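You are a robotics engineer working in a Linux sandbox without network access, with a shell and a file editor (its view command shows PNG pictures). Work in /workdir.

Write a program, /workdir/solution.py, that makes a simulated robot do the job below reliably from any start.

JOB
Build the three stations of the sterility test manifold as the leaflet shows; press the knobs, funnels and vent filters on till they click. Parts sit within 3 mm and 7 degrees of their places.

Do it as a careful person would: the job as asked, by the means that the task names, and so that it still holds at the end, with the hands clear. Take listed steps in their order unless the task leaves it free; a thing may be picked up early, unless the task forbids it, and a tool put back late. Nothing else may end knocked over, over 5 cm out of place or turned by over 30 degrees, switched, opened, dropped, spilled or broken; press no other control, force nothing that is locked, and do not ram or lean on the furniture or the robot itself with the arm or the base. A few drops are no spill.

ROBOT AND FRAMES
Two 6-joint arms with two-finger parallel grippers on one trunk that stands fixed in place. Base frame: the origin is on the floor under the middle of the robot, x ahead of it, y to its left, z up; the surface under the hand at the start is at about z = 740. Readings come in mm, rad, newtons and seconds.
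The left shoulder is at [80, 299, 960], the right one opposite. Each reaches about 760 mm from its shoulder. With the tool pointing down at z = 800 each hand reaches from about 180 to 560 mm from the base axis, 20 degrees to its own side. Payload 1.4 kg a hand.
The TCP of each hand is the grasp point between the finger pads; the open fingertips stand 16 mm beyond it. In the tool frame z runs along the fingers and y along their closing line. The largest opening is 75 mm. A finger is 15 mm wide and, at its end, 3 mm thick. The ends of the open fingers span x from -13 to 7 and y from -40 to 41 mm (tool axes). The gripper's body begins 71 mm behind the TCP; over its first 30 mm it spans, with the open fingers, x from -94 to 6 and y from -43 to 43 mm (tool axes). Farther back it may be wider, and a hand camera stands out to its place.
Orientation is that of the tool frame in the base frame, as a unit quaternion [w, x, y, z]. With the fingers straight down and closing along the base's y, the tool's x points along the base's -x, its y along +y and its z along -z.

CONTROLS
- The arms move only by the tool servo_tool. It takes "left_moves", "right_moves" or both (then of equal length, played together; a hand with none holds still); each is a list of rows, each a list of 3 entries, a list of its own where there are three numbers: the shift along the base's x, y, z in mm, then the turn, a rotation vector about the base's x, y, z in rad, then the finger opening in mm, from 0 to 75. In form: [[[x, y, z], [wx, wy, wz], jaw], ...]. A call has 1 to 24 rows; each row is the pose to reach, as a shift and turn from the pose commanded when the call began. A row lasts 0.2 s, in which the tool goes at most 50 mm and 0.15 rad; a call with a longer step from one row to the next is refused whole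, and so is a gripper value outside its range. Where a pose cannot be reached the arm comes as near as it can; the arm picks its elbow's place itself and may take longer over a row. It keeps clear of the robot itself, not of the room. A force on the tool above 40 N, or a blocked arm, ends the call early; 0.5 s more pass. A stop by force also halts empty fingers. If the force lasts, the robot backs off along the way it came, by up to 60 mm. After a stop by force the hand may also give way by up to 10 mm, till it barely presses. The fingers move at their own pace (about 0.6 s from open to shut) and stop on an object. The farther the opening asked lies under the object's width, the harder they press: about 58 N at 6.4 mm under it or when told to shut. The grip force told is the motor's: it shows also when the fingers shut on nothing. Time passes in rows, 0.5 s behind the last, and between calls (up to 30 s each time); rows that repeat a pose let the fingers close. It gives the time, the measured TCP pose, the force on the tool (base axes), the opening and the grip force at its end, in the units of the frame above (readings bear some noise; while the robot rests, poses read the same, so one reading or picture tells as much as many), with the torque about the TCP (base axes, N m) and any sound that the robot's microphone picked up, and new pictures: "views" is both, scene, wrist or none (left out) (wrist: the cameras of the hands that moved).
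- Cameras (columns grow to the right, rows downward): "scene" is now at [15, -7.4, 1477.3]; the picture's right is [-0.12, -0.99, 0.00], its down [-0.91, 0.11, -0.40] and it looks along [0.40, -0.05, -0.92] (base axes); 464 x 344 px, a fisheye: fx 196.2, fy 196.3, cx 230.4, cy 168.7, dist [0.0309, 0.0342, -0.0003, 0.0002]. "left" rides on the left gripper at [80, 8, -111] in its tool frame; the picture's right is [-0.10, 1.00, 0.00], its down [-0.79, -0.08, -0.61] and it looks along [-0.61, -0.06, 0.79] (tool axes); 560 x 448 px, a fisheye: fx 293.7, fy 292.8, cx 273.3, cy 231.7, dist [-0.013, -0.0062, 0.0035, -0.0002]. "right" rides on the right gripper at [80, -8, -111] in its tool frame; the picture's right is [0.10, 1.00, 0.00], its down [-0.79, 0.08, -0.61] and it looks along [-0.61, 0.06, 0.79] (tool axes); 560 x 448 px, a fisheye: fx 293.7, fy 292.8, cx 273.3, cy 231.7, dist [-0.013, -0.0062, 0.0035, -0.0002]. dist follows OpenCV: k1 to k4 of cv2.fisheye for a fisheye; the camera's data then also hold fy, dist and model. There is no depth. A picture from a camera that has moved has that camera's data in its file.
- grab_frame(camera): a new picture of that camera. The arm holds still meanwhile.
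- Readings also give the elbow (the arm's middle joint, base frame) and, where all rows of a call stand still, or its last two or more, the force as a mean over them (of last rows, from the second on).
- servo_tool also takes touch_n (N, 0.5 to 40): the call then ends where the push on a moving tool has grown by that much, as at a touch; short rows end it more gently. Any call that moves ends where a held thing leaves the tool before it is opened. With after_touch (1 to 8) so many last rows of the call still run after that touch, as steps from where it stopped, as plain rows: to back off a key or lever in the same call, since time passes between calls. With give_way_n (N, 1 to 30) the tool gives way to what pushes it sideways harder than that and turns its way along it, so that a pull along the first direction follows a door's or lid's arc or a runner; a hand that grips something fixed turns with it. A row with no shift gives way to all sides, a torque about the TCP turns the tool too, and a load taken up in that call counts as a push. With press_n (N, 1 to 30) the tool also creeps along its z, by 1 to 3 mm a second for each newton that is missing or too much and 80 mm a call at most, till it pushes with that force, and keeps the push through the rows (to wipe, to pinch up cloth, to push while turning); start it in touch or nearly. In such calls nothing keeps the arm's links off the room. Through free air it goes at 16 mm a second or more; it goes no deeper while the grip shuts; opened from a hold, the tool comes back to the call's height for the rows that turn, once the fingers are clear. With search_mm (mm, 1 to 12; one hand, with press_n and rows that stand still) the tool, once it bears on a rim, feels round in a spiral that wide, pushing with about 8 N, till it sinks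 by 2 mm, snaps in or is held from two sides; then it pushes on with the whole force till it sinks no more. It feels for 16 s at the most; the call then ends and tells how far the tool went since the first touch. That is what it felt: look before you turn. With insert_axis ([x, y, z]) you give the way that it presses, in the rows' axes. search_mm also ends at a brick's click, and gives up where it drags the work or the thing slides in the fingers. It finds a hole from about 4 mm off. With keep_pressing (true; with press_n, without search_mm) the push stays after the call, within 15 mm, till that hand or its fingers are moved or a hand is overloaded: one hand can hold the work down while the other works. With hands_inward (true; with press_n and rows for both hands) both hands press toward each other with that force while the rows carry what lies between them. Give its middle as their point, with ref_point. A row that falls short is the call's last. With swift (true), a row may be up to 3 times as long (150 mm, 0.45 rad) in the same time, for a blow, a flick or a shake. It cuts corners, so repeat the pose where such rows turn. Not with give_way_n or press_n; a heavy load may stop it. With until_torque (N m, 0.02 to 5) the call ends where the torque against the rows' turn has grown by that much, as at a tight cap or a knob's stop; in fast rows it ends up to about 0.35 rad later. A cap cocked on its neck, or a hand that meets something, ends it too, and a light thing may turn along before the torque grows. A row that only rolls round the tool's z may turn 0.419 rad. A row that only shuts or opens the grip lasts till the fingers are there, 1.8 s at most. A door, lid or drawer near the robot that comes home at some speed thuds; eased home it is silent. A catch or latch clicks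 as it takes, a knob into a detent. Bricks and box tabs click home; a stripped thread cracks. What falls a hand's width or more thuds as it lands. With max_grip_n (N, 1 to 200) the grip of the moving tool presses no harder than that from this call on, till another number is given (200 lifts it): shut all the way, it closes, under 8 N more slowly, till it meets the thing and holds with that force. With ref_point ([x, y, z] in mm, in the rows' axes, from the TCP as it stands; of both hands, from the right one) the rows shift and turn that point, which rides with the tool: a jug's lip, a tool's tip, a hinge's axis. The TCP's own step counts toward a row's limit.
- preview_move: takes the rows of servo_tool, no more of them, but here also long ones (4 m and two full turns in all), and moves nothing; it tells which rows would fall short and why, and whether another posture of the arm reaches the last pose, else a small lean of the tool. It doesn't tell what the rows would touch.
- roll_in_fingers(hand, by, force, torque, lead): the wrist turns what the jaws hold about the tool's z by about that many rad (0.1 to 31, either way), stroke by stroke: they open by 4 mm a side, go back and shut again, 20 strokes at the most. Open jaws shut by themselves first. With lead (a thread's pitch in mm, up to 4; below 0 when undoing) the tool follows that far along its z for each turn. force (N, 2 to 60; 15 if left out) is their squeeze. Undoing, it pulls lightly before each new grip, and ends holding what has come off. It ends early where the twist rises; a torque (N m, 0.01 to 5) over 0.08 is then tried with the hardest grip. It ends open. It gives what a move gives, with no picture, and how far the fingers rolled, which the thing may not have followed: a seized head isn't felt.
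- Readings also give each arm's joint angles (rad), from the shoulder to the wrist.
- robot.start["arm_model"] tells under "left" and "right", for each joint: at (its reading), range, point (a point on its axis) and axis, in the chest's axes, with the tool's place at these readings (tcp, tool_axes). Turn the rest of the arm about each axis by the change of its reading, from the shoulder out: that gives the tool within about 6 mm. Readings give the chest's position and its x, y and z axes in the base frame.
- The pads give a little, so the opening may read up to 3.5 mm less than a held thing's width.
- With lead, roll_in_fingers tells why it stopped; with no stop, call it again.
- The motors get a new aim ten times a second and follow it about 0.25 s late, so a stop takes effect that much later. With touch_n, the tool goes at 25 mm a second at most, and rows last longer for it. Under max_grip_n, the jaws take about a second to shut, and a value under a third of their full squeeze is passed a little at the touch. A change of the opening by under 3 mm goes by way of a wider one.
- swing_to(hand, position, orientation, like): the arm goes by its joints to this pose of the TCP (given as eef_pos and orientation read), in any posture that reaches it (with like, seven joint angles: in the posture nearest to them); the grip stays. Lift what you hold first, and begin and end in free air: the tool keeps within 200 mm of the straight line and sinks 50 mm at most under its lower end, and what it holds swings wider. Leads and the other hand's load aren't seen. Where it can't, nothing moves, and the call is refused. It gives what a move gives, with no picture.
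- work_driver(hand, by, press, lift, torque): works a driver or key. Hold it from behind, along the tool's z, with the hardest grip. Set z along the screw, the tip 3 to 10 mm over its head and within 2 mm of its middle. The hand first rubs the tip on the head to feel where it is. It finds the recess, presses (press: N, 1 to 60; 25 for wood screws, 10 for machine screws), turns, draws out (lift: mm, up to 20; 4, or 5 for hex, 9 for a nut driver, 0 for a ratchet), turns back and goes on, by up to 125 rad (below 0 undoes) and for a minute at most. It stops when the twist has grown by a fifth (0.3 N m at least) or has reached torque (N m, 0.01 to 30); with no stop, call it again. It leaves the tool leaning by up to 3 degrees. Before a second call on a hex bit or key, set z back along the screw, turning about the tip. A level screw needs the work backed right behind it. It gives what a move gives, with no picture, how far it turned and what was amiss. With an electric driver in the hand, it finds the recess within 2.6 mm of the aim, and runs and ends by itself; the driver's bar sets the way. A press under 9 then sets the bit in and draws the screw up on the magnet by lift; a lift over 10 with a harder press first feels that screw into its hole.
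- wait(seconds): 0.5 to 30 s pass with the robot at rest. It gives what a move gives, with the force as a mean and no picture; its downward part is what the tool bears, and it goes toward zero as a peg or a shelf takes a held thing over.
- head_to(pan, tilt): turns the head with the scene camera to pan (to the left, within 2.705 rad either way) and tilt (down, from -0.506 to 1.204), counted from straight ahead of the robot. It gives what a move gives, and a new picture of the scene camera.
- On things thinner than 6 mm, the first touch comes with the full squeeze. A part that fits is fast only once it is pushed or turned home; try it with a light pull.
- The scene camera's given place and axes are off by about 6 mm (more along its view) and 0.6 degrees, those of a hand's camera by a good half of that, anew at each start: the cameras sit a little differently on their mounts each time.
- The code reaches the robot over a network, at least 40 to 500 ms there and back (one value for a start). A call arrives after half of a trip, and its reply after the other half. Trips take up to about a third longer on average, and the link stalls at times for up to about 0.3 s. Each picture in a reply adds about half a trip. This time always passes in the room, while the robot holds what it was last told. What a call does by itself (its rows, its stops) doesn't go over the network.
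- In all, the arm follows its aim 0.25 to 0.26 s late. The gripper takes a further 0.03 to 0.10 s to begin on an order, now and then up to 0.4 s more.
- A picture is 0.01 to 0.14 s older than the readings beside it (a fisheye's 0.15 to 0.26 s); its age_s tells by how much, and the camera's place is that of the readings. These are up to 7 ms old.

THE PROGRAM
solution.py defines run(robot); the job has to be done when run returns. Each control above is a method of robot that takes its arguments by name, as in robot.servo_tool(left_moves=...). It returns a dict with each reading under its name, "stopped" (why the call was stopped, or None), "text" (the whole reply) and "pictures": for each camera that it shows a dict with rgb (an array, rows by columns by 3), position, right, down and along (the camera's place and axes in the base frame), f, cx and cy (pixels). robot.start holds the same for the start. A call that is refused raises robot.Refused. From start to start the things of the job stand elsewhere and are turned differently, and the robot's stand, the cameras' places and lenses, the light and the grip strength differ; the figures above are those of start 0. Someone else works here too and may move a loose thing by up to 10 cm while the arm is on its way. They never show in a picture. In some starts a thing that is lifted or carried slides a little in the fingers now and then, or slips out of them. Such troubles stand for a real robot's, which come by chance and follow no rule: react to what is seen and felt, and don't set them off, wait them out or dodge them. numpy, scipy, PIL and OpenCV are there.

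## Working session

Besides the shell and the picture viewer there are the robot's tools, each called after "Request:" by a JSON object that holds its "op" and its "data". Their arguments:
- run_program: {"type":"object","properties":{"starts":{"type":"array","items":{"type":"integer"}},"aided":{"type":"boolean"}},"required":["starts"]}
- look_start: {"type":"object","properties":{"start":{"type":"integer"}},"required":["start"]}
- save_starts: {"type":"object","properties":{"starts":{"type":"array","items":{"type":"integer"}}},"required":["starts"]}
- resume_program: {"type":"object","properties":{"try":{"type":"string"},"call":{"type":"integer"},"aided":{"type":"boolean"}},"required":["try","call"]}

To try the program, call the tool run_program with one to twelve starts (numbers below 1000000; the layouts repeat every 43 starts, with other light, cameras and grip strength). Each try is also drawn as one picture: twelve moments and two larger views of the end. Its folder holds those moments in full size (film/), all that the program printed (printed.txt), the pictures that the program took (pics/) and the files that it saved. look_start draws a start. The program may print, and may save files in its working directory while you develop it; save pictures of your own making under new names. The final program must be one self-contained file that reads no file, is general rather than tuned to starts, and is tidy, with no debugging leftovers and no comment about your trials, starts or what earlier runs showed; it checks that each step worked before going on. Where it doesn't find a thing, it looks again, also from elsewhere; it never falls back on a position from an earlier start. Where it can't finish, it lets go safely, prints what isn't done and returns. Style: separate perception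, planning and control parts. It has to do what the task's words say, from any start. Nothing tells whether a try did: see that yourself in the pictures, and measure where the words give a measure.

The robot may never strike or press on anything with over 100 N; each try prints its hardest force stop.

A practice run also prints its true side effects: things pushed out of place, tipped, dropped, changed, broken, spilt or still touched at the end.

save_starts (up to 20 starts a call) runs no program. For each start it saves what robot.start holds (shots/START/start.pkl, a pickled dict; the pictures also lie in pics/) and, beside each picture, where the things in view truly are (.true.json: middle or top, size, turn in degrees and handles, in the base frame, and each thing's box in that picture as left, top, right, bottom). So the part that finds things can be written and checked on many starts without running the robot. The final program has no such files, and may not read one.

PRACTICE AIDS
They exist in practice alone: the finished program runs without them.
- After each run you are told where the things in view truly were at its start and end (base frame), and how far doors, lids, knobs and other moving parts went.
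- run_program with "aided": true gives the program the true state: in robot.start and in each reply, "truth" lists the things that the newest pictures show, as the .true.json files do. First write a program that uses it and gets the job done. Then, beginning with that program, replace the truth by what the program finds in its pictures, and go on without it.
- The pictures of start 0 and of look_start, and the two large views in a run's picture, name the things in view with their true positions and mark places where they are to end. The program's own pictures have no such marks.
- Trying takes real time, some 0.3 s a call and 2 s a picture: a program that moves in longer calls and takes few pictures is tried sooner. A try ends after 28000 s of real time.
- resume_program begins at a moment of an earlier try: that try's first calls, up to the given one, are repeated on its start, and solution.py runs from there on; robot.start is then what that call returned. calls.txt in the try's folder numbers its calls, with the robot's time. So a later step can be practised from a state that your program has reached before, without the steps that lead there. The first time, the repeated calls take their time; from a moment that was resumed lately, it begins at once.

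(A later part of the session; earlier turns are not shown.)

```bash
cd /workdir/dev; sed -n 15,125p src/c_*.py; cat src/e_*.py src/f_*.py
```

```text
        self.dist = np.array(picture["dist"], float)
        u, _, vt = np.linalg.svd(np.c_[picture["right"], picture["down"], picture["along"]])
        self.pose = pose(u @ vt, picture["position"])
        self.arm, self.joints, self.tints, self.screens = None, None, None, []
        red, green, blue = cv2.split(255 * (self.rgb.astype(np.float32) / 255) ** 0.7)
        self.tones = cv2.merge([cv2.GaussianBlur(0.3 * red + 0.59 * green + 0.11 * blue, (0, 0), 0.6),
                                cv2.GaussianBlur(0.6 * (red - green), (0, 0), 0.9),
                                cv2.GaussianBlur(0.6 * blue - 0.3 * (red + green), (0, 0), 0.9)])
        self._ridges = {}

    @property
    def eye(self):
        return self.pose[:3, 3]

    def project(self, points):
        local = (points - self.eye) @ self.pose[:3, :3]
        off = np.hypot(local[..., 0], local[..., 1]) + 1e-9
        angle = np.arctan2(off, local[..., 2])
        a2, k = np.minimum(angle * angle, 2.0), self.dist
        bent = angle * (1 + a2 * (k[0] + a2 * (k[1] + a2 * (k[2] + a2 * k[3]))))
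        return self.centre + self.focal * local[..., :2] * (bent / off)[..., None]

    def rays(self, pixels):
        flat = (np.asarray(pixels, float) - self.centre) / self.focal
        bent = norm(flat) + 1e-9
        angle, k = bent, self.dist
        for _ in range(8):
            a2 = np.minimum(angle * angle, 2.0)
            angle = bent / (1 + a2 * (k[0] + a2 * (k[1] + a2 * (k[2] + a2 * k[3]))))
        local = np.concatenate([flat * (np.sin(angle) / bent)[..., None], np.cos(angle)[..., None]], -1)
        return local @ self.pose[:3, :3].T

    def on_level(self, pixels, height):
        ray = self.rays(pixels)
        return self.eye + ray * ((height - self.eye[2]) / np.minimum(ray[..., 2], -1e-3))[..., None]

    def covers(self, pixels, border=4):
        rows, columns = self.rgb.shape[:2]
        inside = (pixels >= border).all(-1) & (pixels < np.array([columns, rows]) - 1 - border).all(-1)
        return inside & (norm(pixels - [columns / 2, rows / 2]) < 0.53 * columns - border)

    def sees(self, points, bodies=(), margin=0.0):
        """Which points are in the picture and not behind the robot, what it holds, or the bodies."""
        seen = self.covers(self.project(points))
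        for screen in self.screens:
            seen &= ~screen.hides(np.zeros(3), apply(inv(self.pose), points), 0.3)
        for body in bodies:
            seen &= ~body.hides(self.eye, points, margin)
        return seen

    def sample(self, image, pixels):
        pixels = np.asarray(pixels, np.float32)
        if not pixels.size:
            return np.zeros(pixels.shape[:-1] + image.shape[2:], image.dtype)
        grid = pixels.reshape(-1, pixels.shape[-2], 2)
        values = cv2.remap(image, grid, None, cv2.INTER_LINEAR, borderMode=cv2.BORDER_REPLICATE)
        return values.reshape(pixels.shape[:-1] + image.shape[2:])

    def hues(self):
        """Logarithms of red, green and blue over those of the picture's common grey."""
        rgb = cv2.GaussianBlur(self.rgb.astype(np.float32), (0, 0), 1) + 4
        few = rgb[::6, ::6].reshape(-1, 3)
        greys = few[(few.min(1) > 0.75 * few.max(1)) & (few[:, 1] > np.percentile(few[:, 1], 45))]
        return cv2.split(np.log(rgb / np.median(greys if len(greys) else few, axis=0)))

    def ridges(self, width):
        """For each edge direction, a map of how much a pixel looks like lying near such an edge."""
        if width not in self._ridges:
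            dx, dy = (cv2.Sobel(self.tones, -1, *order, scale=0.125) for order in ((1, 0), (0, 1)))
            xx, yy, xy = (cv2.GaussianBlur((a * b).sum(2), (0, 0), 0.7) for a, b in ((dx, dx), (dy, dy), (dx, dy)))
            strength = np.sqrt(np.hypot(xx - yy, 2 * xy))
            strength = np.maximum(strength - 0.7 * cv2.GaussianBlur(strength, (0, 0), 2.0) - 0.3, 0)
            strength, facing = strength / (strength + 1.5), np.arctan2(2 * xy, xx - yy)
            maps = []
            for k in range(self.BINS):
                along = strength * np.maximum(np.cos(facing - np.float32(2 * np.pi * k / self.BINS)), 0) ** 3
                along = cv2.dilate(along, cv2.getStructuringElement(cv2.MORPH_ELLIPSE, (2 * width + 1,) * 2))
                along = cv2.GaussianBlur(along, (0, 0), 0.4 + 0.5 * width)
                maps.append(along - 0.7 * cv2.blur(along, (8 * width + 9,) * 2))
            self._ridges[width] = np.pad(np.array(maps)[:, 2:-2, 2:-2], ((0, 0), (2, 2), (2, 2)))
        return self._ridges[width]

    def ridge_values(self, pixels, normals, width):
        maps = self.ridges(width)
        bins = np.round(np.arctan2(normals[..., 1], normals[..., 0]) / np.pi * self.BINS).astype(np.int32) % self.BINS
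        column = (pixels[..., 0] + 0.5).astype(np.int32).clip(0, maps.shape[2] - 1)
        row = (pixels[..., 1] + 0.5).astype(np.int32).clip(0, maps.shape[1] - 1)
        return maps.ravel()[(bins * maps.shape[1] + row) * maps.shape[2] + column]

    def edge_peaks(self, pixels, normals, reach, keep=4):
        """Offsets along each normal of the strongest edges that cross it, and how sure each is."""
        steps = np.arange(-reach - 1.5, reach + 1.6, 0.5)
        line = pixels[:, None] + steps[None, :, None] * normals[:, None]
        along = (normals[:, ::-1] * [1, -1])[:, None]
        before, middle, after = (self.sample(self.tones, line + side * along) for side in (-1.3, 0, 1.3))
        profile = (before + middle + after) / 3
        slope = norm(profile[:, 2:] - profile[:, :-2])
        slope = cv2.blur(slope, (3, 1))
        sideways = norm(after - before)[:, 2:-2] / 2.6
        left, top, right = slope[:, :-2], slope[:, 1:-1], slope[:, 2:]
        strength = np.where((top > left) & (top >= right) & (sideways < 0.7 * top), top, 0)
        place = steps[2:-2] + 0.25 * (right - left) / np.maximum(2 * top - left - right, 1e-6)
        best = np.argsort(-strength, axis=1)[:, :keep]
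        strength = np.maximum(np.take_along_axis(strength, best, 1) - 1.2, 0)
        return np.take_along_axis(place, best, 1).clip(-reach - 2, reach + 2), strength / (strength + 3.0)


class Outline:
    """The edge points of a body that a view should show."""

    def __init__(self, view, body, others=()):
# ======================================================================================
# Perception: finding things
# ======================================================================================

GLARE = 0.4  # share of its darkness that a glossy black face keeps when it is seen head-on


def sweep(view, body, about, reach, width):
    """Shifts a body on its level to where its outline best meets the picture's edges, and says how well."""
    outline = Outline(view, body)
    if len(outline) < 20:
        return 0.0
    every, steps = len(outline) // 90 + 1, np.arange(-reach, reach + 1, width, dtype=np.float32)
    shifts = np.stack(np.meshgrid(steps, steps), -1).reshape(-1, 1, 2)
    pixels = outline.pixels[::every].astype(np.float32) + shifts
    marks = view.ridge_values(pixels, outline.normals[::every], width).mean(1)
    body.pose = shifted(body.pose, view.on_level(view.project(about) + shifts[marks.argmax(), 0], about[2]) - about)
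    return marks.max()


def locate(view, shape, xs, ys, yaws):
    """The best fit of a large thing that stands on the table, searched from a coarse grid of poses."""
    bodies = [Body(shape, pose(rot(yaw * DEG * UP), (x, y, TABLE))) for x, y, yaw in itertools.product(xs, ys, yaws)]
    bodies.sort(key=lambda body: -sweep(view, body, body.place, 14, 1))
    fits = [Fit(body, spread((8, 8, 3), (0, 0, 3 * DEG)), [view], [body]).refine((1.2, 0.8)) for body in bodies[:30]]
    return max(fits, key=lambda fit: fit.score)


def find_cloths(view, beyond):
    """The green and teal heaps at the back of the table, each as a prism."""
    red, green, blue = view.hues()
    mask = cv2.morphologyEx(((green - red > 0.13) & (blue - green < 0.1)).astype(np.uint8), cv2.MORPH_OPEN, np.ones((5, 5)))
    cloths = []
    for contour in cv2.findContours(mask, cv2.RETR_EXTERNAL, cv2.CHAIN_APPROX_SIMPLE)[0]:
        rim = view.on_level(cv2.approxPolyDP(cv2.convexHull(contour), 1, True)[:, 0], TABLE + 15)
        middle = rim.mean(0)
        if cv2.contourArea(contour) > 250 and beyond < middle[0] < beyond + 450:
            normals = unit(np.cross(np.roll(rim, 1, 0) - rim, UP))
            faces = np.c_[normals, (normals * (rim - middle)).sum(1)]
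            cloths.append(Body(Shape(hulls=[[*faces * np.sign(faces[:, 3:]), (0, 0, 1, 115)]]), pose(None, middle)))
    return cloths


def tints(view):
    """For each kind, a map that is over 1 where a pixel has a colour that the kind may have."""
    if view.tints is None:
        red, green, blue = view.hues()
        view.tints = {BASE: (blue - green) / 0.27, MEMBRANE: np.minimum((green - red) / 0.12, (green - blue) / 0.1),
                      VENT: (red - blue) / 0.28 * (red > green), FUNNEL: green + 2.2,
                      KNOB: green / -0.4 * (np.abs(blue - red) < 0.3),
                      LID: np.float32(2) * ((np.abs(blue - red) < 0.2) & (green - red < 0.12) & (green > -0.8))}
    return view.tints


def coloured(view, part, radius=0.9, rise=0.0, least=1.0):
    """The share of a circle round a part's axis that has the part's colour; sizes count in the part's radius."""
    a, kind = np.arange(0, 6.28, 0.2), part.kind
    circle = apply(part.pose, kind.radius * np.c_[radius * np.cos(a), radius * np.sin(a), rise + 0 * a] + kind.middle * UP)
    columns, rows = np.round(view.project(circle[view.sees(circle)])).astype(int).T
    if kind is KNOB and abs(part.axis @ unit(view.eye - part.centre)) > 0.8:
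        least *= GLARE
    return (tints(view)[kind][rows, columns] > least).mean() if len(rows) else 0.0


def likeness(view, part):
    """How well the colours suit a part, from 0 to 1. Membranes and vent filters are pale on top only."""
    suits = min(1, coloured(view, part) / part.kind.share)
    toward = part.axis @ unit(view.eye - part.centre)
    if part.kind in (MEMBRANE, VENT) and abs(toward) > 0.35:
        suits *= 1 - 0.35 * abs(coloured(view, part, 0.52, 0.33 * np.sign(toward), 2.0) - (toward < 0))
    return suits


def resting(kind, axis, spot):
    """A part with its axis along a direction that rests on a level surface with its centre over a spot."""
    _, _, z0, z1, outer, _ = kind.shape.tubes.T
    lowest = (np.minimum(z0 * axis[2], z1 * axis[2]) - outer * norm(axis[:2])).min()
    return Part(kind, pose(turn_onto(UP, axis), spot - kind.middle * axis * [1, 1, 0] - lowest * UP))


def directions(tilts, step=30):
    """Unit vectors all round at each tilt from upright; the angles are in degrees."""
    return [rot(heading * UP) @ rot([0, tilt * DEG, 0]) @ UP for tilt in tilts
            for heading in np.linspace(0, 2 * np.pi, int(360 / step * np.sin(tilt * DEG) + 1.01), endpoint=False)]


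def suspects(view, kind, tilts, world):
    """Rough poses at which one picture may show a part of a kind, each with a mark."""
    tile, found, things = 28, [], world.things()
    pixels = np.array(list(itertools.product(*(range(tile // 2, size, tile) for size in view.rgb.shape[1::-1]))))
    points = view.on_level(pixels, TABLE + kind.middle)
    share = cv2.blur((tints(view)[kind] > 1).astype(np.float32), (tile + 8,) * 2)[pixels[:, 1], pixels[:, 0]]
    points = points[(share > 0.03) & (norm(points - view.eye) < 450) & world.on_table(points)
                    & view.sees(points, world.scenery, -15)]
    spots = [world.floor(point) for point in points]
    spots += [seat.place + height * UP for seat in world.free_seats(kind) for height in (0, kind.depth)]
    for spot in spots:
        parts = [resting(kind, axis, spot) for axis in directions(tilts)]
        marks = [sweep(view, part, part.centre, tile // 2 + 2, 2) for part in parts]
        found += [(marks[k], parts[k]) for k in {0, *np.argsort(marks)[-2:]}
                  if marks[k] > 0.12 and coloured(view, parts[k]) > kind.share and stands_free(parts[k], things)]
    return found


def stands_free(part, things):
    return all(thing.distance(part.centre) > 0.15 * part.kind.radius for thing in things)


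def examine(part, views, things, doubt=1.0):
    """Fits a part to the views that show it and returns how well it fits and how much of it they show."""
    things = [thing for thing in things if thing.distance(part.centre) < 150]
    near = [view for view in views if len(Outline(view, part, things)) > 30]
    near = sorted(near, key=lambda view: norm(view.eye - part.centre))[:5]
    Fit(part, wobble(doubt * np.array([5, 5, 4]), doubt * 10 * DEG, part), near, [part], things).refine((3.0, 2.0, 1.2))
    scores, weights = [], []
    for view in near:
        twin = Part(part.kind, part.pose)
        fit = Fit(twin, wobble(1.2, 1 * DEG, twin), [view], [twin], things).refine((1.2, 0.8))
        scores.append(fit.score * likeness(view, twin))
        weights.append(fit.count * min(1, 250 / norm(view.eye - part.centre)) ** 2)
    return np.dot(scores, weights) / (sum(weights) + 1e-9), sum(weights)


def find_parts(views, kind, tilts, world, hints=()):
    """The parts of a kind that the views show besides the known things, the surest first."""
    rough, things, found = list(hints), world.things(), []
    marked = [each for view in views for each in suspects(view, kind, tilts, world)]
    for _, part in sorted(marked, key=lambda each: -each[0]):
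        alike = [other for other in rough if norm(other.centre - part.centre) < 0.5 * kind.radius + 5]
        if len(alike) < 5 and len(rough) < 40 and all(angle_between(other.axis, part.axis) > 0.5 for other in alike):
            rough.append(part)
    judged = []
    for part in rough:
        score, shown = examine(part, views, things)
        judged.append((score, (score - 0.25) * np.sqrt(shown) * (1.1 if part.tilt < 60 * DEG else 1), part))
    for score, evidence, part in sorted(judged, key=lambda each: -each[1]):
        part.score, part.evidence = score, evidence  #D
        likely = score > 0.4 if part in hints else score > (0.4 if len(views) > 1 else 0.48) and evidence > 2
        if likely and stands_free(part, things) and all(norm(part.centre - other.centre) > 1.5 * kind.radius for other in found):
            found.append(part)
    DEV["judged"] = judged  #D
    note("found", kind.name, [f"{p.centre.round()} t{p.tilt / DEG:.0f} s{p.score:.2f} e{p.evidence:.1f}" for p in found[:4]])  #D
    return found


def refit(view, part, things, shift, tilt):
    """Fits a part that may have shifted and tilted by so much to a close view."""
    fit = Fit(part, wobble(shift, tilt, part), [view], [part], things).search()
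    note(f"  refit {part.kind.name} pic {view.number} score {fit.score:.2f} like {likeness(view, part):.2f} n {fit.count} tilt {part.tilt / DEG:.1f}", part.place, tw(twist_between(fit.prior, part.pose)))  #D
    return fit


def fit_camera(view, opening):
    """Finds how a hand's camera sits from where it sees the fingers, and says whether it saw them."""
    arm, screens = view.arm, view.screens
    view.pose, view.screens = arm.camera, []
    fit = Fit(view, spread(3, 0.3 * DEG), [view], [Body(gripper_shapes(arm.side, opening)[0], pose())]).search()
    note("fingers", arm.name, round(fit.score, 2), tw(twist_between(fit.prior, view.pose)))  #D
    if fit.score > 0.55:
        arm.camera = view.pose
    view.pose, view.screens = arm.tool(view.joints) @ arm.camera, screens
    return fit.score > 0.55


def fit_held(view, kind, grip, slip, things):
    """Fits a held part that may have slid between the pads by so much."""
    tool = view.pose @ inv(view.arm.camera)
    part, lever = Part(kind, tool @ grip), np.eye(6)
    lever[:3, 3:] = np.cross(np.eye(3), -kind.hold * part.axis).T
    axes = lever @ np.kron(np.eye(2), tool[:3, :3])
    covariance = axes @ spread((slip, 0.4, slip), np.array([0.5 + slip / 4, 2.5 * slip, 0.7]) * DEG) @ axes.T
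    fit = Fit(part, covariance, [view], [part], things).search()
    note(f"  held pic {view.number} score {fit.score:.2f} n {fit.count} in tool", tw(np.kron(np.eye(2), tool[:3, :3]).T @ twist_between(fit.prior, part.pose)))  #D
    return fit
# ======================================================================================
# Perception: what stands where
# ======================================================================================


class World:
    """Where the things are, with a Kalman filter over the arms' errors and the landmarks' places."""

    def __init__(self, arms):
        self.arms = arms
        self.landmarks = [Body(shape, pose()) for shape in (MANIFOLD, *BOARDS.values())]
        self.manifold, *self.boards = self.landmarks
        self.scenery, self.loose, self.mounted, self.stale = [], [], [], True
        wander = np.r_[[0.2] * 3, 0.027 * Arm.ERROR_SIZES.ravel()[3:]]
        self.drift = np.diag(np.r_[wander, wander, [0.3, 0.3, 0.1 * DEG] * 3] ** 2)
        self.covariance = np.zeros_like(self.drift)
        for arm in arms:
            self.covariance[np.ix_(self.columns(arm), self.columns(arm))] = arm.error_covariance()

    def seated(self, kind, station):
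        return Part(kind, self.manifold.pose @ pose(None, (station, *kind.seat)), station)

    def free_seats(self, kind):
        """The seats that are open to a kind, once all that the leaflet puts before it is mounted."""
        return [self.seated(kind, station) for station in STATIONS
                if kind is self.next_kind() and (kind, station) not in self.mounted]

    def next_kind(self):
        return next((kind for kind, station in itertools.product(KINDS, STATIONS) if (kind, station) not in self.mounted), None)

    def built(self, without=None):
        return [self.manifold] + [self.seated(*seat) for seat in self.mounted if seat != without]

    def things(self):
        return self.built() + self.boards + self.scenery + self.loose

    def on_table(self, points, margin=0.0):
        local = points - (self.boards[0].place + self.boards[1].place) / 2
        return (np.abs(local[..., 0] - 90) < 310 - margin) & (np.abs(local[..., 1]) < 600 - margin)

    def floor(self, point):
        """The spot on the table, a board or the manifold's block that lies under a point."""
        tops = [body.shape.hulls[0][5, 3] for body in self.landmarks if body.distance(np.r_[point[:2], TABLE + 3]) < 0]
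        return np.r_[point[:2], TABLE + max(tops, default=0)]

    def columns(self, owner):
        """Where the errors of an arm or the place of a landmark lie in the filter's state."""
        if owner in self.arms:
            return 48 * self.arms.index(owner) + np.arange(48)
        return 96 + 3 * self.landmarks.index(owner) + np.arange(3)

    def put(self, landmark, at):
        """Takes a rough new pose for a landmark and forgets its old one."""
        columns = self.columns(landmark)
        landmark.pose = pose(rot(np.arctan2(at[1, 0], at[0, 0]) * UP), (*at[:2, 3], TABLE))
        self.covariance[columns] = self.covariance[:, columns] = 0
        self.covariance[columns, columns] = np.array([8, 8, 1.5 * DEG]) ** 2

    def take_overview(self, view, least):
        """Finds the large things in a picture of the scene camera and says whether all fit at least so well."""
        fits = [locate(view, assembly_shape(self.mounted), range(250, 700, 100), range(-200, 201, 100), range(0, 360, 5))]
        fits += [locate(view, BOARDS[name], range(300, 700, 100), (side * 230, side * 330), range(-12, 13, 3))
                 for name, side in SIDE.items()]
        fits.append(locate(view, LEAFLET, range(500, 900, 80), range(-160, 161, 80), range(-21, 22, 3)))
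        note("overview", [(round(fit.score, 2), fit.free.place) for fit in fits])  #D
        if min(fit.score for fit in fits) < least:
            return False
        for landmark, fit in zip(self.landmarks, fits):
            self.put(landmark, fit.free.pose)
        self.scenery = [fits[-1].free, *find_cloths(view, self.boards[0].place[0] + 220)]
        return True

    def take_survey(self, views, any_tilt):
        """Registers the hands' views of the table and finds the loose parts in them anew.

        A mounted part counts as loose again only if its seat looks empty and it is found elsewhere.
        """
        before, self.loose, self.stale = self.loose, [], False
        for view in 2 * sorted(views, key=lambda view: -len(Outline(view, self.manifold))):
            self.register(view, self.landmarks)
        leaflet = self.scenery[0]
        leaflet.pose[2, 3] = TABLE
        Fit(leaflet, spread((8, 8, 0), (0, 0, 2 * DEG)), views, [leaflet], self.built()).refine((6, 4, 2.5, 1.5))
        searches = [(BASE, BASE.rests), (MEMBRANE, MEMBRANE.rests), (VENT, VENT.rests), (FUNNEL, (0,)), (LID, (0,)),
                    (KNOB, KNOB.rests), (FUNNEL, FUNNEL.rests), (LID, LID.rests)]
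        doubted = [seat for seat in self.mounted if self.looks_empty(views, *seat)]
        for kind, tilts in searches + [(kind, (22, 60, 120)) for kind in KINDS if any_tilt]:
            wanted = self.lacking(kind) + sum(kind in seat for seat in doubted)
            if wanted > 0:
                hints = [part for part in before if part.kind is kind and part not in self.loose]
                self.loose += find_parts(views, kind, tilts, self, hints)[:wanted]
        for kind, station in doubted:
            if self.lacking(kind) < 0:
                self.mounted.remove((kind, station))

    def lacking(self, kind):
        return len(STATIONS) - sum(part.kind is kind for part in self.built()[1:] + self.loose)

    def due(self):
        """The loose parts that may be mounted next; one that lies on the manifold comes first."""
        parts = [part for part in self.loose if part.kind is self.next_kind()]
        return [part for part in parts if self.floor(part.centre)[2] > TABLE + 20][:1] or parts

    def in_the_way(self):
        """The other loose parts that stand close to one that is due, the tall and near ones first."""
        def room(part):
            return min((part.distance(due.centre + 60 * UP) for due in self.due()), default=np.inf)

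        return sorted((part for part in self.loose if part.kind is not self.next_kind() and room(part) < 80), key=room)

    def review(self, view, target):
        """Fits a target and the loose parts round it anew to a close view, and looks for those that are gone."""
        self.register(view, self.landmarks)
        for part in [part for part in self.loose if norm(part.centre - target.centre) < 120]:
            others = [other for other in self.built() + self.loose if other is not part]
            if part is not target and view.sees(apply(part.pose, part.shape.points), others).mean() < 0.85:
                continue
            score = refit(view, part, self.things(), (5, 5, 3), 7 * DEG).score
            mark = score * likeness(view, part)
            if mark < 0.36 or (part is target and (mark < 0.48 or part.tilt > 20 * DEG)):
                self.loose.remove(part)
                found = [each for each in find_parts([view], part.kind, part.kind.rests, self, [part])
                         if norm(each.centre - part.centre) < 130] + [part] * int(score > 0.55)
                self.loose += found[:1]
                self.stale |= not found

    def sighted(self, view, kind, station, taken=False):
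        """A part as it sits once mounted, going by where the view shows the part under it."""
        seat = self.seated(kind, station)
        if kind in SITS_ON:
            under = (SITS_ON[kind], station)
            support = self.seated(*under)
            fit = refit(view, support, self.built(without=under) + [seat] * taken, (1.2, 1.2, 0.6), 0.6 * DEG)
            seat.pose = support.pose @ inv(fit.prior) @ seat.pose
            self.stale |= fit.count > 80 and fit.score < 0.3
        return seat

    def inspect(self, view, kind, station, slack):
        """The part that a view shows at a seat, if any, and whether it sits home to within a slack."""
        self.register(view, [self.manifold])
        seat = self.sighted(view, kind, station, taken=True)
        part = Part(kind, seat.pose)
        if refit(view, part, self.built(), 2, 3 * DEG).score * likeness(view, part) < 0.38:
            return None, False
        off, tilt = part.centre - seat.centre, angle_between(part.axis, seat.axis)
        return part, norm(off[:2]) < slack and off[2] + kind.radius * tilt < slack and tilt < 6 * DEG

    def looks_empty(self, views, kind, station):
        """Whether the views fail to show a mounted part that no later one covers."""
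        if kind is not KNOB and any((later, station) in self.mounted for later in KINDS[KINDS.index(kind) + 1:]):
            return False
        score, shown = examine(self.seated(kind, station), views, self.built(without=(kind, station)), 0.2)
        note("  audit", kind.name, station, round(score, 2), round(shown))  #D
        return shown > 60 and score < 0.33

    def register(self, view, landmarks):
        """Fits a hand's view to landmarks, learns from the result, and returns those that it found."""
        play = self.columns(view.arm)[-6:]
        self.covariance += self.drift
        self.covariance[play] = self.covariance[:, play] = view.arm.errors[-1] = 0
        self.covariance[play, play] = Arm.ERROR_SIZES[-1] ** 2
        view.pose = view.arm.tool(view.joints) @ view.arm.camera
        return [landmark for landmark in landmarks if self.match(view, landmark)]

    def match(self, view, landmark):
        arm, place = view.arm, self.columns(landmark)
        slopes = np.zeros((6, len(self.covariance)))
        slopes[:, self.columns(arm)] = arm.error_slopes(view.joints, view.eye)
        slopes[:, place] = -np.c_[np.eye(6)[:, :2], np.r_[np.cross(UP, view.eye - landmark.place), UP]]
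        built, firm = self.built(), [landmark]
        if landmark is self.manifold:
            firm += [part for part in built[1:] if part.kind in (KNOB, BASE, FUNNEL)]
        fit = Fit(view, slopes @ self.covariance @ slopes.T, [view], firm, built + self.loose)
        if norm(landmark.place - view.eye) > 480 or sum(map(len, fit.outlines())) < 0.12 * len(landmark.shape.points):
            return False
        fit.search()
        note(f"register {shape_name(landmark.shape)} pic {view.number} score {fit.score:.2f} n {fit.count} surprise {fit.surprise():.1f}", tw(twist_between(fit.prior, view.pose)))  #D
        if fit.score < (0.37 if fit.surprise() < 12 else 0.42) or fit.surprise() > 40:
            view.pose = fit.prior
            return False
        gain = self.covariance @ slopes.T @ np.linalg.inv(fit.prior_covariance)
        change = gain @ twist_between(fit.prior, view.pose)
        self.covariance -= gain @ (fit.prior_covariance - fit.covariance) @ gain.T
        seen_from = inv(landmark.pose) @ view.pose
        for each in self.arms:
            each.errors += change[self.columns(each)].reshape(8, 6)
        for each in self.landmarks:
            each.pose = nudged(each.pose, np.insert(change[self.columns(each)], 2, [0, 0, 0]))
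        view.pose = landmark.pose @ seen_from
        arm.errors[-1] += twist_between(pose(), inv(arm.tool(view.joints)) @ view.pose @ inv(arm.camera))
        return True
```

```bash
cd /workdir/dev; cat src/g_*.py src/h_*.py
```

```text
# ======================================================================================
# Planning: grasps and paths
# ======================================================================================

LEANS = np.arange(-180, 180, 7.5) * DEG
TURNS = np.array([pose(rot(angle * UP)) for angle in np.arange(0, 360, 8) * DEG])
APPROACH = 45.0
# The mast, the shoulders and the beam that bears them, with the distance that the robot keeps from itself.
ROBOT = Body(Shape(tubes=[(0, 0, 0, 1600, 70, 0), (60, 300, 800, 1020, 76, 0), (60, -300, 800, 1020, 76, 0)],
                   hulls=[[*box_hull((-400, -465, 783), (167, 465, 867)), (0.707, 0, 0.707, 724), (0.707, 0, -0.707, -442.5)]]),
             pose())
TABLETOP = Body(Shape(hulls=[[(0, 0, 1, TABLE)]]), pose())


def hand_balls(opening):
    """Balls (x, y, z, radius) in the tool frame that fill the fingers, the gripper and its camera."""
    balls = [(x, y, -93, 23) for x in (-72, -44, -16) for y in (-22, 22)]
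    balls += [(-44, 0, -130, 38), (-44, 0, -175, 45), (-44, 0, -240, 45)]
    balls += [(x, 0, -122, 10) for x in (10, 28, 46, 64)] + [(87, y, -120, 13.5) for y in (-9, 9)]
    balls += [(-93, y, -70, 4) for y in (-39, -13, 13, 39)]
    balls += [(x, side * (opening / 2 + 16), z, 8) for x, z in ((-85, -61), (-64, -61), (-1, -61), (-1, -49)) for side in (-1, 1)]
    for z, radius, back, count in ((14.4, 1.6, -6, 3), (8, 1.8, -10, 4), (0, 2.5, -15, 4), (-12, 3.6, -21, 4),
                                   (-25, 6, -27, 3), (-41, 9, -35, 3), (-59, 12, -45, 3)):
        balls += [(x, side * (opening / 2 + radius), z, radius)
                  for x in np.linspace(back, 6.3 - radius, count) for side in (-1, 1)]
    return np.array(balls)


def sight_balls(opening):
    """Balls in the tool frame along the camera's view of what lies between the fingers."""
    return np.linspace((80, 0, -111, -10), (5, 0, 25, opening / 2 - 8), 9)


def load_balls(kind, grip):
    """Balls in the tool frame that fill a held part."""
    balls = []
    for _, _, z0, z1, outer, _ in kind.shape.tubes:
        radius = min(outer, (z1 - z0) / 2, 8)
        balls += [(*apply(grip, ((outer - radius) * np.cos(a), (outer - radius) * np.sin(a), z)), radius)
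                  for a in np.arange(0, 6.2, 20 / outer) for z in {z0 + radius, z1 - radius}]
    return np.array(balls)


def clearance(poses, balls, obstacles):
    """For each tool pose, how far the balls stay from the obstacles, up to 30 mm."""
    centres = poses[:, None, :3, 3] + balls[:, :3] @ poses[:, :3, :3].transpose(0, 2, 1)
    gaps = np.full(len(poses), 30.0)
    extent = norm(balls[:, :3]) + balls[:, 3]
    for body in obstacles:
        away = body.distance(poses[:, :3, 3])
        for group in (extent < 45, (extent >= 45) & (extent < 110), extent >= 110):
            near = np.flatnonzero(away - extent[group].max(initial=-np.inf) < gaps)
            if len(near):
                gap = body.distance(centres[np.ix_(near, group)]) - balls[group, 3]
                gaps[near] = np.minimum(gaps[near], gap.min(1))
    return gaps


def opening_for(kind):
    return 2 * kind.radius + 13


def grasp(kind, lean, short=0.0):
    """The tool's pose in a part's frame, with the fingers leaning from the part's axis and pinching short of it."""
    height = kind.middle + (kind.hold - kind.middle) * np.clip(2 * np.cos(lean), -1, 1)
    return pose(facing(0, lean), (-short * np.sign(lean), 0, height)) @ pose(None, (1 - 3 * np.sin(2 * lean), 0, -11))


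def rising(places):
    """The way up from each place; near the robot's beam it slants away from that."""
    return UP + np.clip((235 - places[..., :1]) / 70, 0, 0.7) * AHEAD


def backed_off(poses, distance):
    """Tool poses drawn back upward in the plane between the fingers."""
    closing, way, moved = poses[..., :3, 1], rising(poses[..., :3, 3]), poses.copy()
    moved[..., :3, 3] += distance * unit(way - (way * closing).sum(-1, keepdims=True) * closing)
    return moved


def rate_poses(arm, poses, opening, obstacles, raised=0.0):
    """A cost for taking or leaving a part with the tool at each pose; infinite where it cannot be done."""
    shape, poses = poses.shape[:-2], poses.reshape(-1, 4, 4)
    joints, over = arm.solve_roughly(poses), arm.solve_roughly(backed_off(poses, APPROACH))
    leeway = np.minimum(arm.leeway(joints), arm.leeway(over))
    slant = np.arccos(np.clip(-poses[:, 2, 2], -1, 1))
    costs = (3 * np.exp(-np.maximum(leeway, 0) / 0.15) + 0.25 * joints[:, 5] ** 2 + (slant / (40 * DEG)) ** 4
             + 3 * poses[:, 2, 1] ** 2)
    costs[(leeway < 0.05) | (slant > 70 * DEG)] = np.inf
    balls = hand_balls(opening)
    body, with_sight = balls[:, 2] < -65, np.vstack([balls, sight_balls(opening)])
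    checks = [(arm.as_read(each), with_sight, [ROBOT], 2.5) for each in (joints, over)]
    checks += [(backed_off(poses, distance), balls[group], obstacles, weight) for group, distance, weight
               in ((~body, raised, 1.5), (~body, raised + 8, 5), (body, 0, 10), (..., APPROACH, 2))]
    for tools, group, bodies, weight in checks:
        alive = np.flatnonzero(costs < np.inf)
        gaps = clearance(tools[alive], group, bodies)
        costs[alive] += np.where(gaps < 0.5, np.inf, weight * np.exp(-np.maximum(gaps, 0) / 5))
    return costs.reshape(shape)


def poses_around(part, grasps):
    """The tool poses for each grasp, turned to every side round the part's axis."""
    return pose(turn_onto(UP, part.axis), part.place) @ TURNS @ np.array(grasps)[:, None]


def find_path(arm, start, end, balls, obstacles):
    """Joint waypoints from start to end that rise as far as it takes to stay clear."""
    def raised(joints, height):
        tool = shifted(arm.as_read(joints), max(0, height - arm.as_read(joints)[2, 3]) * UP)
        inward = unit((arm.links[0] - tool[:3, 3]) * [1, 1, 0])
        poses = np.array([shifted(tool, pull * inward + push * AHEAD)
                          for pull in (0, 15, 30, 60, 90, 130, -30, -60) for push in (0, 15, 30, 60)])
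        tries, room = arm.solve_as_read(poses), min(10, clearance(arm.as_read(joints[None]), balls, [ROBOT])[0] - 0.1)
        return next(iter(tries[(arm.leeway(tries) > 0.004) & (clearance(poses, balls, [ROBOT]) > room)]), joints)

    def spare(steps):
        """By how much the steps keep more distance than they should; near the ends they need less."""
        poses = np.array([arm.tool(joints) for joints in steps])
        gaps, own = clearance(poses, balls, obstacles), clearance(arm.as_read(steps), balls, [ROBOT])
        gone = np.r_[0, np.cumsum(norm(np.diff(poses[:, :3, 3], axis=0)))]
        wanted = np.minimum(22, np.minimum(gaps[0] + 0.1 * gone, gaps[-1] + 0.1 * (gone[-1] - gone)) - 3)
        return min((gaps - wanted).min(), own.min() + 2 - min(own[0], own[-1], 12))

    best, lowest = (-np.inf, None), min(arm.as_read(joints)[2, 3] for joints in (start, end))
    if norm((arm.as_read(end) - arm.as_read(start))[:2, 3]) > 120:
        lowest = max(lowest, TABLE + 85 + (balls[:, 2] + balls[:, 3]).max())
    midway = arm.solve_as_read(pose(facing(0, 15 * DEG), arm.links[0] + (380, 0, 0)))
    midway[0] = (start[0] + end[0]) / 2
    for detour, rise in itertools.product(([], [midway]), (0, 30, 60, 90, 120, 160, 200)):
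        way = np.array([start, raised(start, lowest + rise), *detour, raised(end, lowest + rise), end])
        least = spare(arm.within_limits(filled_in(way, 0.04)))
        if least >= 0:
            return way
        if least > best[0] + 1:
            best = (least, way)
    note("no clear path", best[0])  #D
    return best[1]


@dataclass
class Choice:
    """A way to take a part, or to leave the held one as that part stands: the arm and the tool's pose."""
    cost: float = np.inf
    arm: Arm = None
    part: Part = None
    tool: np.ndarray = None

    @property
    def over(self):
        """The joint angles from which the hand comes down."""
        return self.arm.solve(backed_off(self.tool, APPROACH))


def cheapest(choices):
    return min([Choice(), *choices], key=lambda choice: choice.cost)


class Planner:
    """Chooses how to get parts to their seats, by way of stops on the table where one grasp will not do."""

    REGRIP = 4.0
    STOPS = np.array([(290, 0), (500, 0), (300, 200), (300, -200), (420, 420), (420, -420)])

    def __init__(self, world):
        self.world, self.dice = world, np.random.default_rng(0)
        self.vary([])

    def vary(self, failures):
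        """Takes the postures in which steps have failed, and makes sure that the same is not tried again and again."""
        self.failures = failures
        self.whims = self.dice.uniform(0, min(len(failures), 3), (len(self.world.arms), len(LEANS)))
        self.sidestep = self.dice.uniform(-1, 1, 3) * min(len(failures), 2) * [20, 20, 5]

    def obstacles(self, without=None):
        return [TABLETOP] + [body for body in self.world.things() if body is not without]

    def lookout(self, arm, x, y, z, heading, lean):
        """The joint angles for the nearest free pose to one from which to look, or None."""
        wanted = pose(facing(arm.side * heading * DEG, lean * DEG), (x, arm.side * y, z) + self.sidestep)
        shifts = sorted(itertools.product((0, -30, -60, -90, -130, -170, 40), (0, 50 * arm.side), (0, 30, 60)), key=norm)
        poses = np.array([shifted(wanted, shift) for shift in shifts])
        joints, balls = arm.solve_roughly(poses), hand_balls(75)
        free = ((arm.leeway(joints) > 0.02) & (clearance(poses, balls, self.obstacles()) >= 28)
                & (clearance(arm.as_read(joints), balls, [ROBOT]) >= 8))
        return arm.solve(poses[free.argmax()]) if free.any() else None

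    def best_sides(self, arm, part, grasps, without=None, near=None, raised=0.0):
        """For each grasp, the cost and the tool pose of the best side from which to come at a part."""
        poses = poses_around(part, grasps)
        costs = rate_poses(arm, poses, opening_for(part.kind), self.obstacles(without), raised)
        over = arm.solve_roughly(backed_off(poses, APPROACH))
        costs += sum(3 * np.exp(-(norm(over - postures[arm]) / 0.5) ** 2) for postures in self.failures)
        if near is not None:
            costs += 2 * np.minimum(norm(over - near), 1)
        return costs.min(1), poses[np.arange(len(grasps)), costs.argmin(1)]

    def stops(self, kind, without):
        """The ways in which a part can be laid on the bare table; one that is only put aside stays upright."""
        spots = np.array(list(itertools.product(range(250, 620, 15), range(-480, 481, 15), [TABLE])))
        room = np.min([body.distance(spots + 3 * UP) for body in self.obstacles(without)[1:]], axis=0) - kind.radius
        crowding = np.where((room > 15) & self.world.on_table(spots, 50), 300 * np.exp(-room.clip(0) / 25), 1e4)
        chosen = {(crowding + norm(spots[:, :2] - stop)).argmin() for stop in self.STOPS}
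        axes = directions(kind.rests if kind is self.world.next_kind() else (0,), 45)
        return [resting(kind, axis, spots[k]) for k in chosen if crowding[k] < 1e4 for axis in axes]

    def prospects(self, kind, stops, without):
        """The cost that is left for a part held by each arm in each grasp, and for one that lies at each stop."""
        grasps = [grasp(kind, lean) for lean in LEANS]
        costs = np.array([[self.best_sides(arm, part, grasps, without)[0] for arm in self.world.arms]
                          for part in stops + self.world.free_seats(kind)])
        at_stops, left = costs[:len(stops)], np.zeros(len(stops))
        if kind is not self.world.next_kind():
            return at_stops.min(0, initial=np.inf), left
        poor_sight = 0.5 * (LEANS / (30 * DEG) - 0.5).clip(-2, 2) ** 2 + kind.radius / 10 * (-LEANS / (30 * DEG)).clip(0, 1)
        onward = 1.5 * costs[len(stops):].min(0) + poor_sight
        for _ in range(3 if stops else 0):
            left = self.REGRIP + (at_stops + onward).min((1, 2))
            onward = np.minimum(onward, (at_stops + left[:, None, None]).min(0))
        return onward, left

    def picking(self, parts, arms, near=None):
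        """The best way to take one of the parts; one at the edge of reach is pinched short."""
        kind, without = parts[0].kind, parts[0] if len(parts) == 1 else None
        takes = []
        for short, extra in itertools.product((0, 0.5, 1, 1.35), (0, -2.5 * DEG, 2.5 * DEG)):
            grasps = [grasp(kind, lean + extra, short * (5 + kind.radius / 4)) for lean in LEANS]
            for arm, part in itertools.product(arms, parts):
                costs, poses = self.best_sides(arm, part, grasps, part, near)
                takes.append((arm, part, costs + 3 * max(short ** 2, short ** 4), poses))
            least = min(costs.min() for _, _, costs, _ in takes)
            if least < max(4, 10 * short ** 2):
                break

        def best(stops):
            onward, choices = self.prospects(kind, stops, without)[0] + self.whims, []
            for arm, part, costs, poses in takes:
                total = costs + onward[self.world.arms.index(arm)]
                choices.append(Choice(total.min(), arm, part, poses[total.argmin()]))
            return cheapest(choices)

        direct = best([])
        return direct if direct.cost <= least + self.REGRIP + 2 else best(self.stops(kind, without))

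    def next_pick(self):
        """The best way to take a part that is due or, if there is none, a part that is in the way."""
        groups = [self.world.due()] + [[part] for part in self.world.in_the_way()]
        choices = (self.picking(parts, self.world.arms) for parts in groups if parts)
        return next((choice for choice in choices if choice.cost < np.inf), Choice())

    def placing(self, arm, grip, ends, raised):
        """The best way to leave a held part at one of the ends, which come with the cost that is left there."""
        sides = [self.best_sides(arm, end, [inv(grip)], raised=raised) for end, _ in ends]
        return cheapest(Choice(costs[0] * (1 if end.station is None else 1.5) + left, arm, end, poses[0])
                        for (end, left), (costs, poses) in zip(ends, sides))

    def delivery(self, arm, kind, grip, to_seat):
        """The best way to bring a held part to a seat or else to a stop, if need be with the fingers landing first."""
        direct = self.placing(arm, grip, [(seat, 0) for seat in self.world.free_seats(kind) if to_seat], 5)
        if direct.tool is not None and clearance(direct.tool[None], hand_balls(2 * kind.radius), self.world.built())[0] < -1.2:
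            direct.cost += 5 * self.REGRIP
        if direct.cost < self.REGRIP + 3:
            return direct
        stops = self.stops(kind, None)
        ends = list(zip(stops, np.minimum(self.prospects(kind, stops, None)[1], 100) + 1))
        choice = cheapest([direct, self.placing(arm, grip, ends, 2)])
        return choice if choice.cost < np.inf else self.placing(arm, grip, ends, 20)
# ======================================================================================
# Control: one hand
# ======================================================================================


class Setback(Exception):
    """A step did not work out."""


def descent(arm, place, height):
    """Where a way down onto a place passes a height. It slants a little, so that the shoulder never turns back."""
    return height * (UP + 0.2 * unit(np.cross(arm.side * UP, place - arm.links[0])))


class Hand:
    """Moves one arm by joint waypoints. The joints are springs with friction, so it pushes by aiming beyond."""

    STIFFNESS = np.array([80, 80, 80, 10, 10, 10]) * 1000.0
    FRICTION = np.array([2.5, 7.0, 3.0, 1.5, 3.5, 3.0]) / 1000
    LEAD = 2.7  # by which the aim runs ahead of a hand that sinks slowly

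    def __init__(self, robot, name):
        self.robot, self.name, self.arm = robot, name, Arm(name)
        self.held, self.first_grip, self.grip, self.clicks = None, None, None, 0
        self.calibrated = self.creeping = self.aim_lost = False
        self.read(robot.start)
        self.aim, self.jaw = self.joints.copy(), 75.0

    @property
    def tool(self):
        return self.arm.tool(self.joints)

    @property
    def load(self):
        """Where the lower end of the held part is."""
        return (self.tool @ self.grip)[:3, 3]

    def read(self, reply):
        joints = np.delete(reply[f"{self.name}_joint angles"], 2)
        finer = self.arm.solve_as_read(pose(self.arm.as_read(joints)[:3, :3], reply[f"{self.name}_eef_pos"]))
        self.joints = finer if np.abs(finer - joints).max() < 0.02 else joints
        self.width, sounds = reply[f"{self.name}_grip_width"], str(reply.get("heard"))
        self.clicks += sounds.count("snap") + sounds.count("click") - sounds.count("pop")

    def look(self):
        view = View(self.robot.grab_frame(camera=self.name)["pictures"][self.name])
        view.arm, view.joints, view.pose = self.arm, self.joints, self.tool @ self.arm.camera
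        opening = 2 * self.held.radius + 2 if self.held else self.width
        view.screens = [Body(BEAM, inv(view.pose)), Body(gripper_shapes(self.arm.side, opening)[1], inv(self.arm.camera))]
        if self.held:
            view.screens.append(Body(self.held.shape, inv(self.arm.camera) @ self.grip))
        keep_view(view, self)  #D
        return view

    def holds(self, kind):
        return -3.5 - 0.2 * kind.radius < self.width - 2 * kind.radius < 2

    def send(self, aims):
        """Plays joint aims as rows."""
        self.creeping = False
        while aims:
            start, rows, last = self.arm.as_read(self.aim), [], np.zeros(6)
            for aim in aims[:24]:
                twist = twist_between(start, self.arm.as_read(aim))
                if rows and norm(twist[3:] - last[3:]) > 0.148:
                    break
                rows.append([twist[:3].tolist(), twist[3:].tolist(), float(self.jaw)])
                last = twist
            reply = self.robot.servo_tool(**{f"{self.name}_moves": rows})
            dump("move", self.name, self.joints, self.aim, aims[:len(rows)], sys._getframe(2).f_code.co_name)  #D
            self.read(reply)
            dump("moved", self.joints)  #D
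            self.aim, aims = aims[len(rows) - 1], aims[len(rows):]
            if reply["stopped"] or any("out of reach" in key for key in reply):
                self.read(self.robot.wait(seconds=0.5))
                self.aim, self.aim_lost = self.joints.copy(), True
                raise Setback(f"the {self.name} arm stopped: {reply['stopped'] or 'out of reach'}")

    def follow(self, waypoints, speed=1.0):
        """Goes through joint waypoints, easing in and out; speed is a share of the top speed."""
        way = np.vstack([self.aim, self.arm.within_limits(filled_in([self.aim, *waypoints], 0.1)[1:])])
        poses = self.arm.as_read(way)
        twists = np.array([twist_between(a, b) for a, b in zip(poses, poses[1:])])
        rows = np.c_[norm(twists[:, :3]) / 46, norm(twists[:, 3:]) / 0.13, np.abs(np.diff(way, axis=0)) / 0.14].max(1)
        gone = np.r_[0, np.cumsum(rows + 1e-9)]
        share = np.linspace(0, 1, int(1.5 * gone[-1] / speed) + 2)[1:]
        share -= 0.5 * np.sin(2 * np.pi * share) / (2 * np.pi)
        aims = np.array([np.interp(share * gone[-1], gone, column) for column in way.T]).T
        self.send([*aims, aims[-1]])

    def find_aim(self):
        """Learns in free air where the motors aim after a stop: midway between where they come to rest from both sides."""
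        rests = []
        for sway in (3, -3, 3, -3):
            self.follow([self.aim + sway * self.FRICTION * [1, 1, 1, -1, 1, 1], self.aim], 0.2)
            rests.append(self.joints)
        note("  AIM FOUND", (np.mean(rests, axis=0) - self.aim) * 1000)  #D
        self.aim, self.aim_lost = np.mean(rests, axis=0), False

    def slide(self, goal, speed=0.4):
        """Takes the true tool straight to a pose."""
        start, twist = self.tool, twist_between(self.tool, goal)
        way = [self.arm.solve(nudged(start, share * twist)) for share in np.linspace(0, 1, int(norm(twist[:3]) / 8) + 2)[1:]]
        self.follow([end + self.FRICTION * np.tanh((end - self.joints) / 0.002) for end in way], speed)

    def lead(self, point):
        """How far the aim lies beyond where a point of the hand has got to."""
        return self.arm.jacobian(self.joints, point)[:3] @ (self.aim - self.joints)

    def creep(self, point, places, speed=0.15):
        """Takes a point of the hand down through places that lie on in the way it was going.

        The last two joints keep still and the aim keeps most of its lead, so that friction and play cancel out.
        """
        local, joints, way = apply(inv(self.tool), point), self.joints, []
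        excess = (self.lead(point) + descent(self.arm, point, self.LEAD)) * [0.3, 0.3, 0 if self.creeping else 0.67]
        for start, end in zip([point, *places], places):
            for place in np.linspace(start, end, int(norm(end - start) / 6) + 2)[1:] - excess:
                for _ in range(2):
                    now = apply(self.arm.tool(joints), local)
                    slopes = np.vstack([self.arm.jacobian(joints, now)[:3] * [1, 1, 1, 1, 0, 0], (0, 150, 150, 150, 0, 0)])
                    joints = self.arm.advance(joints, slopes, np.r_[place - now, slopes[3] @ (self.joints - joints)])
                way.append(self.aim + joints - self.joints)
        self.follow(way, speed)
        self.creeping = True

    def sink(self, point, places):
        """Creeps down from place to place, each stretch making up for what the last one missed, till it is blocked."""
        local = apply(inv(self.tool), point)
        for place in places:
            point = apply(self.tool, local)
            if point[2] > place[2] + 0.8 and not (self.creeping and self.lead(point)[2] < -4 * self.LEAD):
                self.creep(point, [place])

    def press(self, point, force):
        """Pushes down with a force at a point of the hand."""
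        push = -force * self.arm.jacobian(self.joints, point)[2] / self.STIFFNESS
        with suppress(Setback):
            self.follow([self.joints + push * min(1, 0.14 / np.abs(push).max())], 0.4)

    def ease(self, share=1.0):
        """Takes back a share of the aim's lead, so that the hand stays where it is without pushing."""
        self.follow([self.aim + share * (self.joints - self.aim)], 0.6)

    def set_jaw(self, opening):
        self.jaw = opening
        self.send([self.aim] * 2)
```

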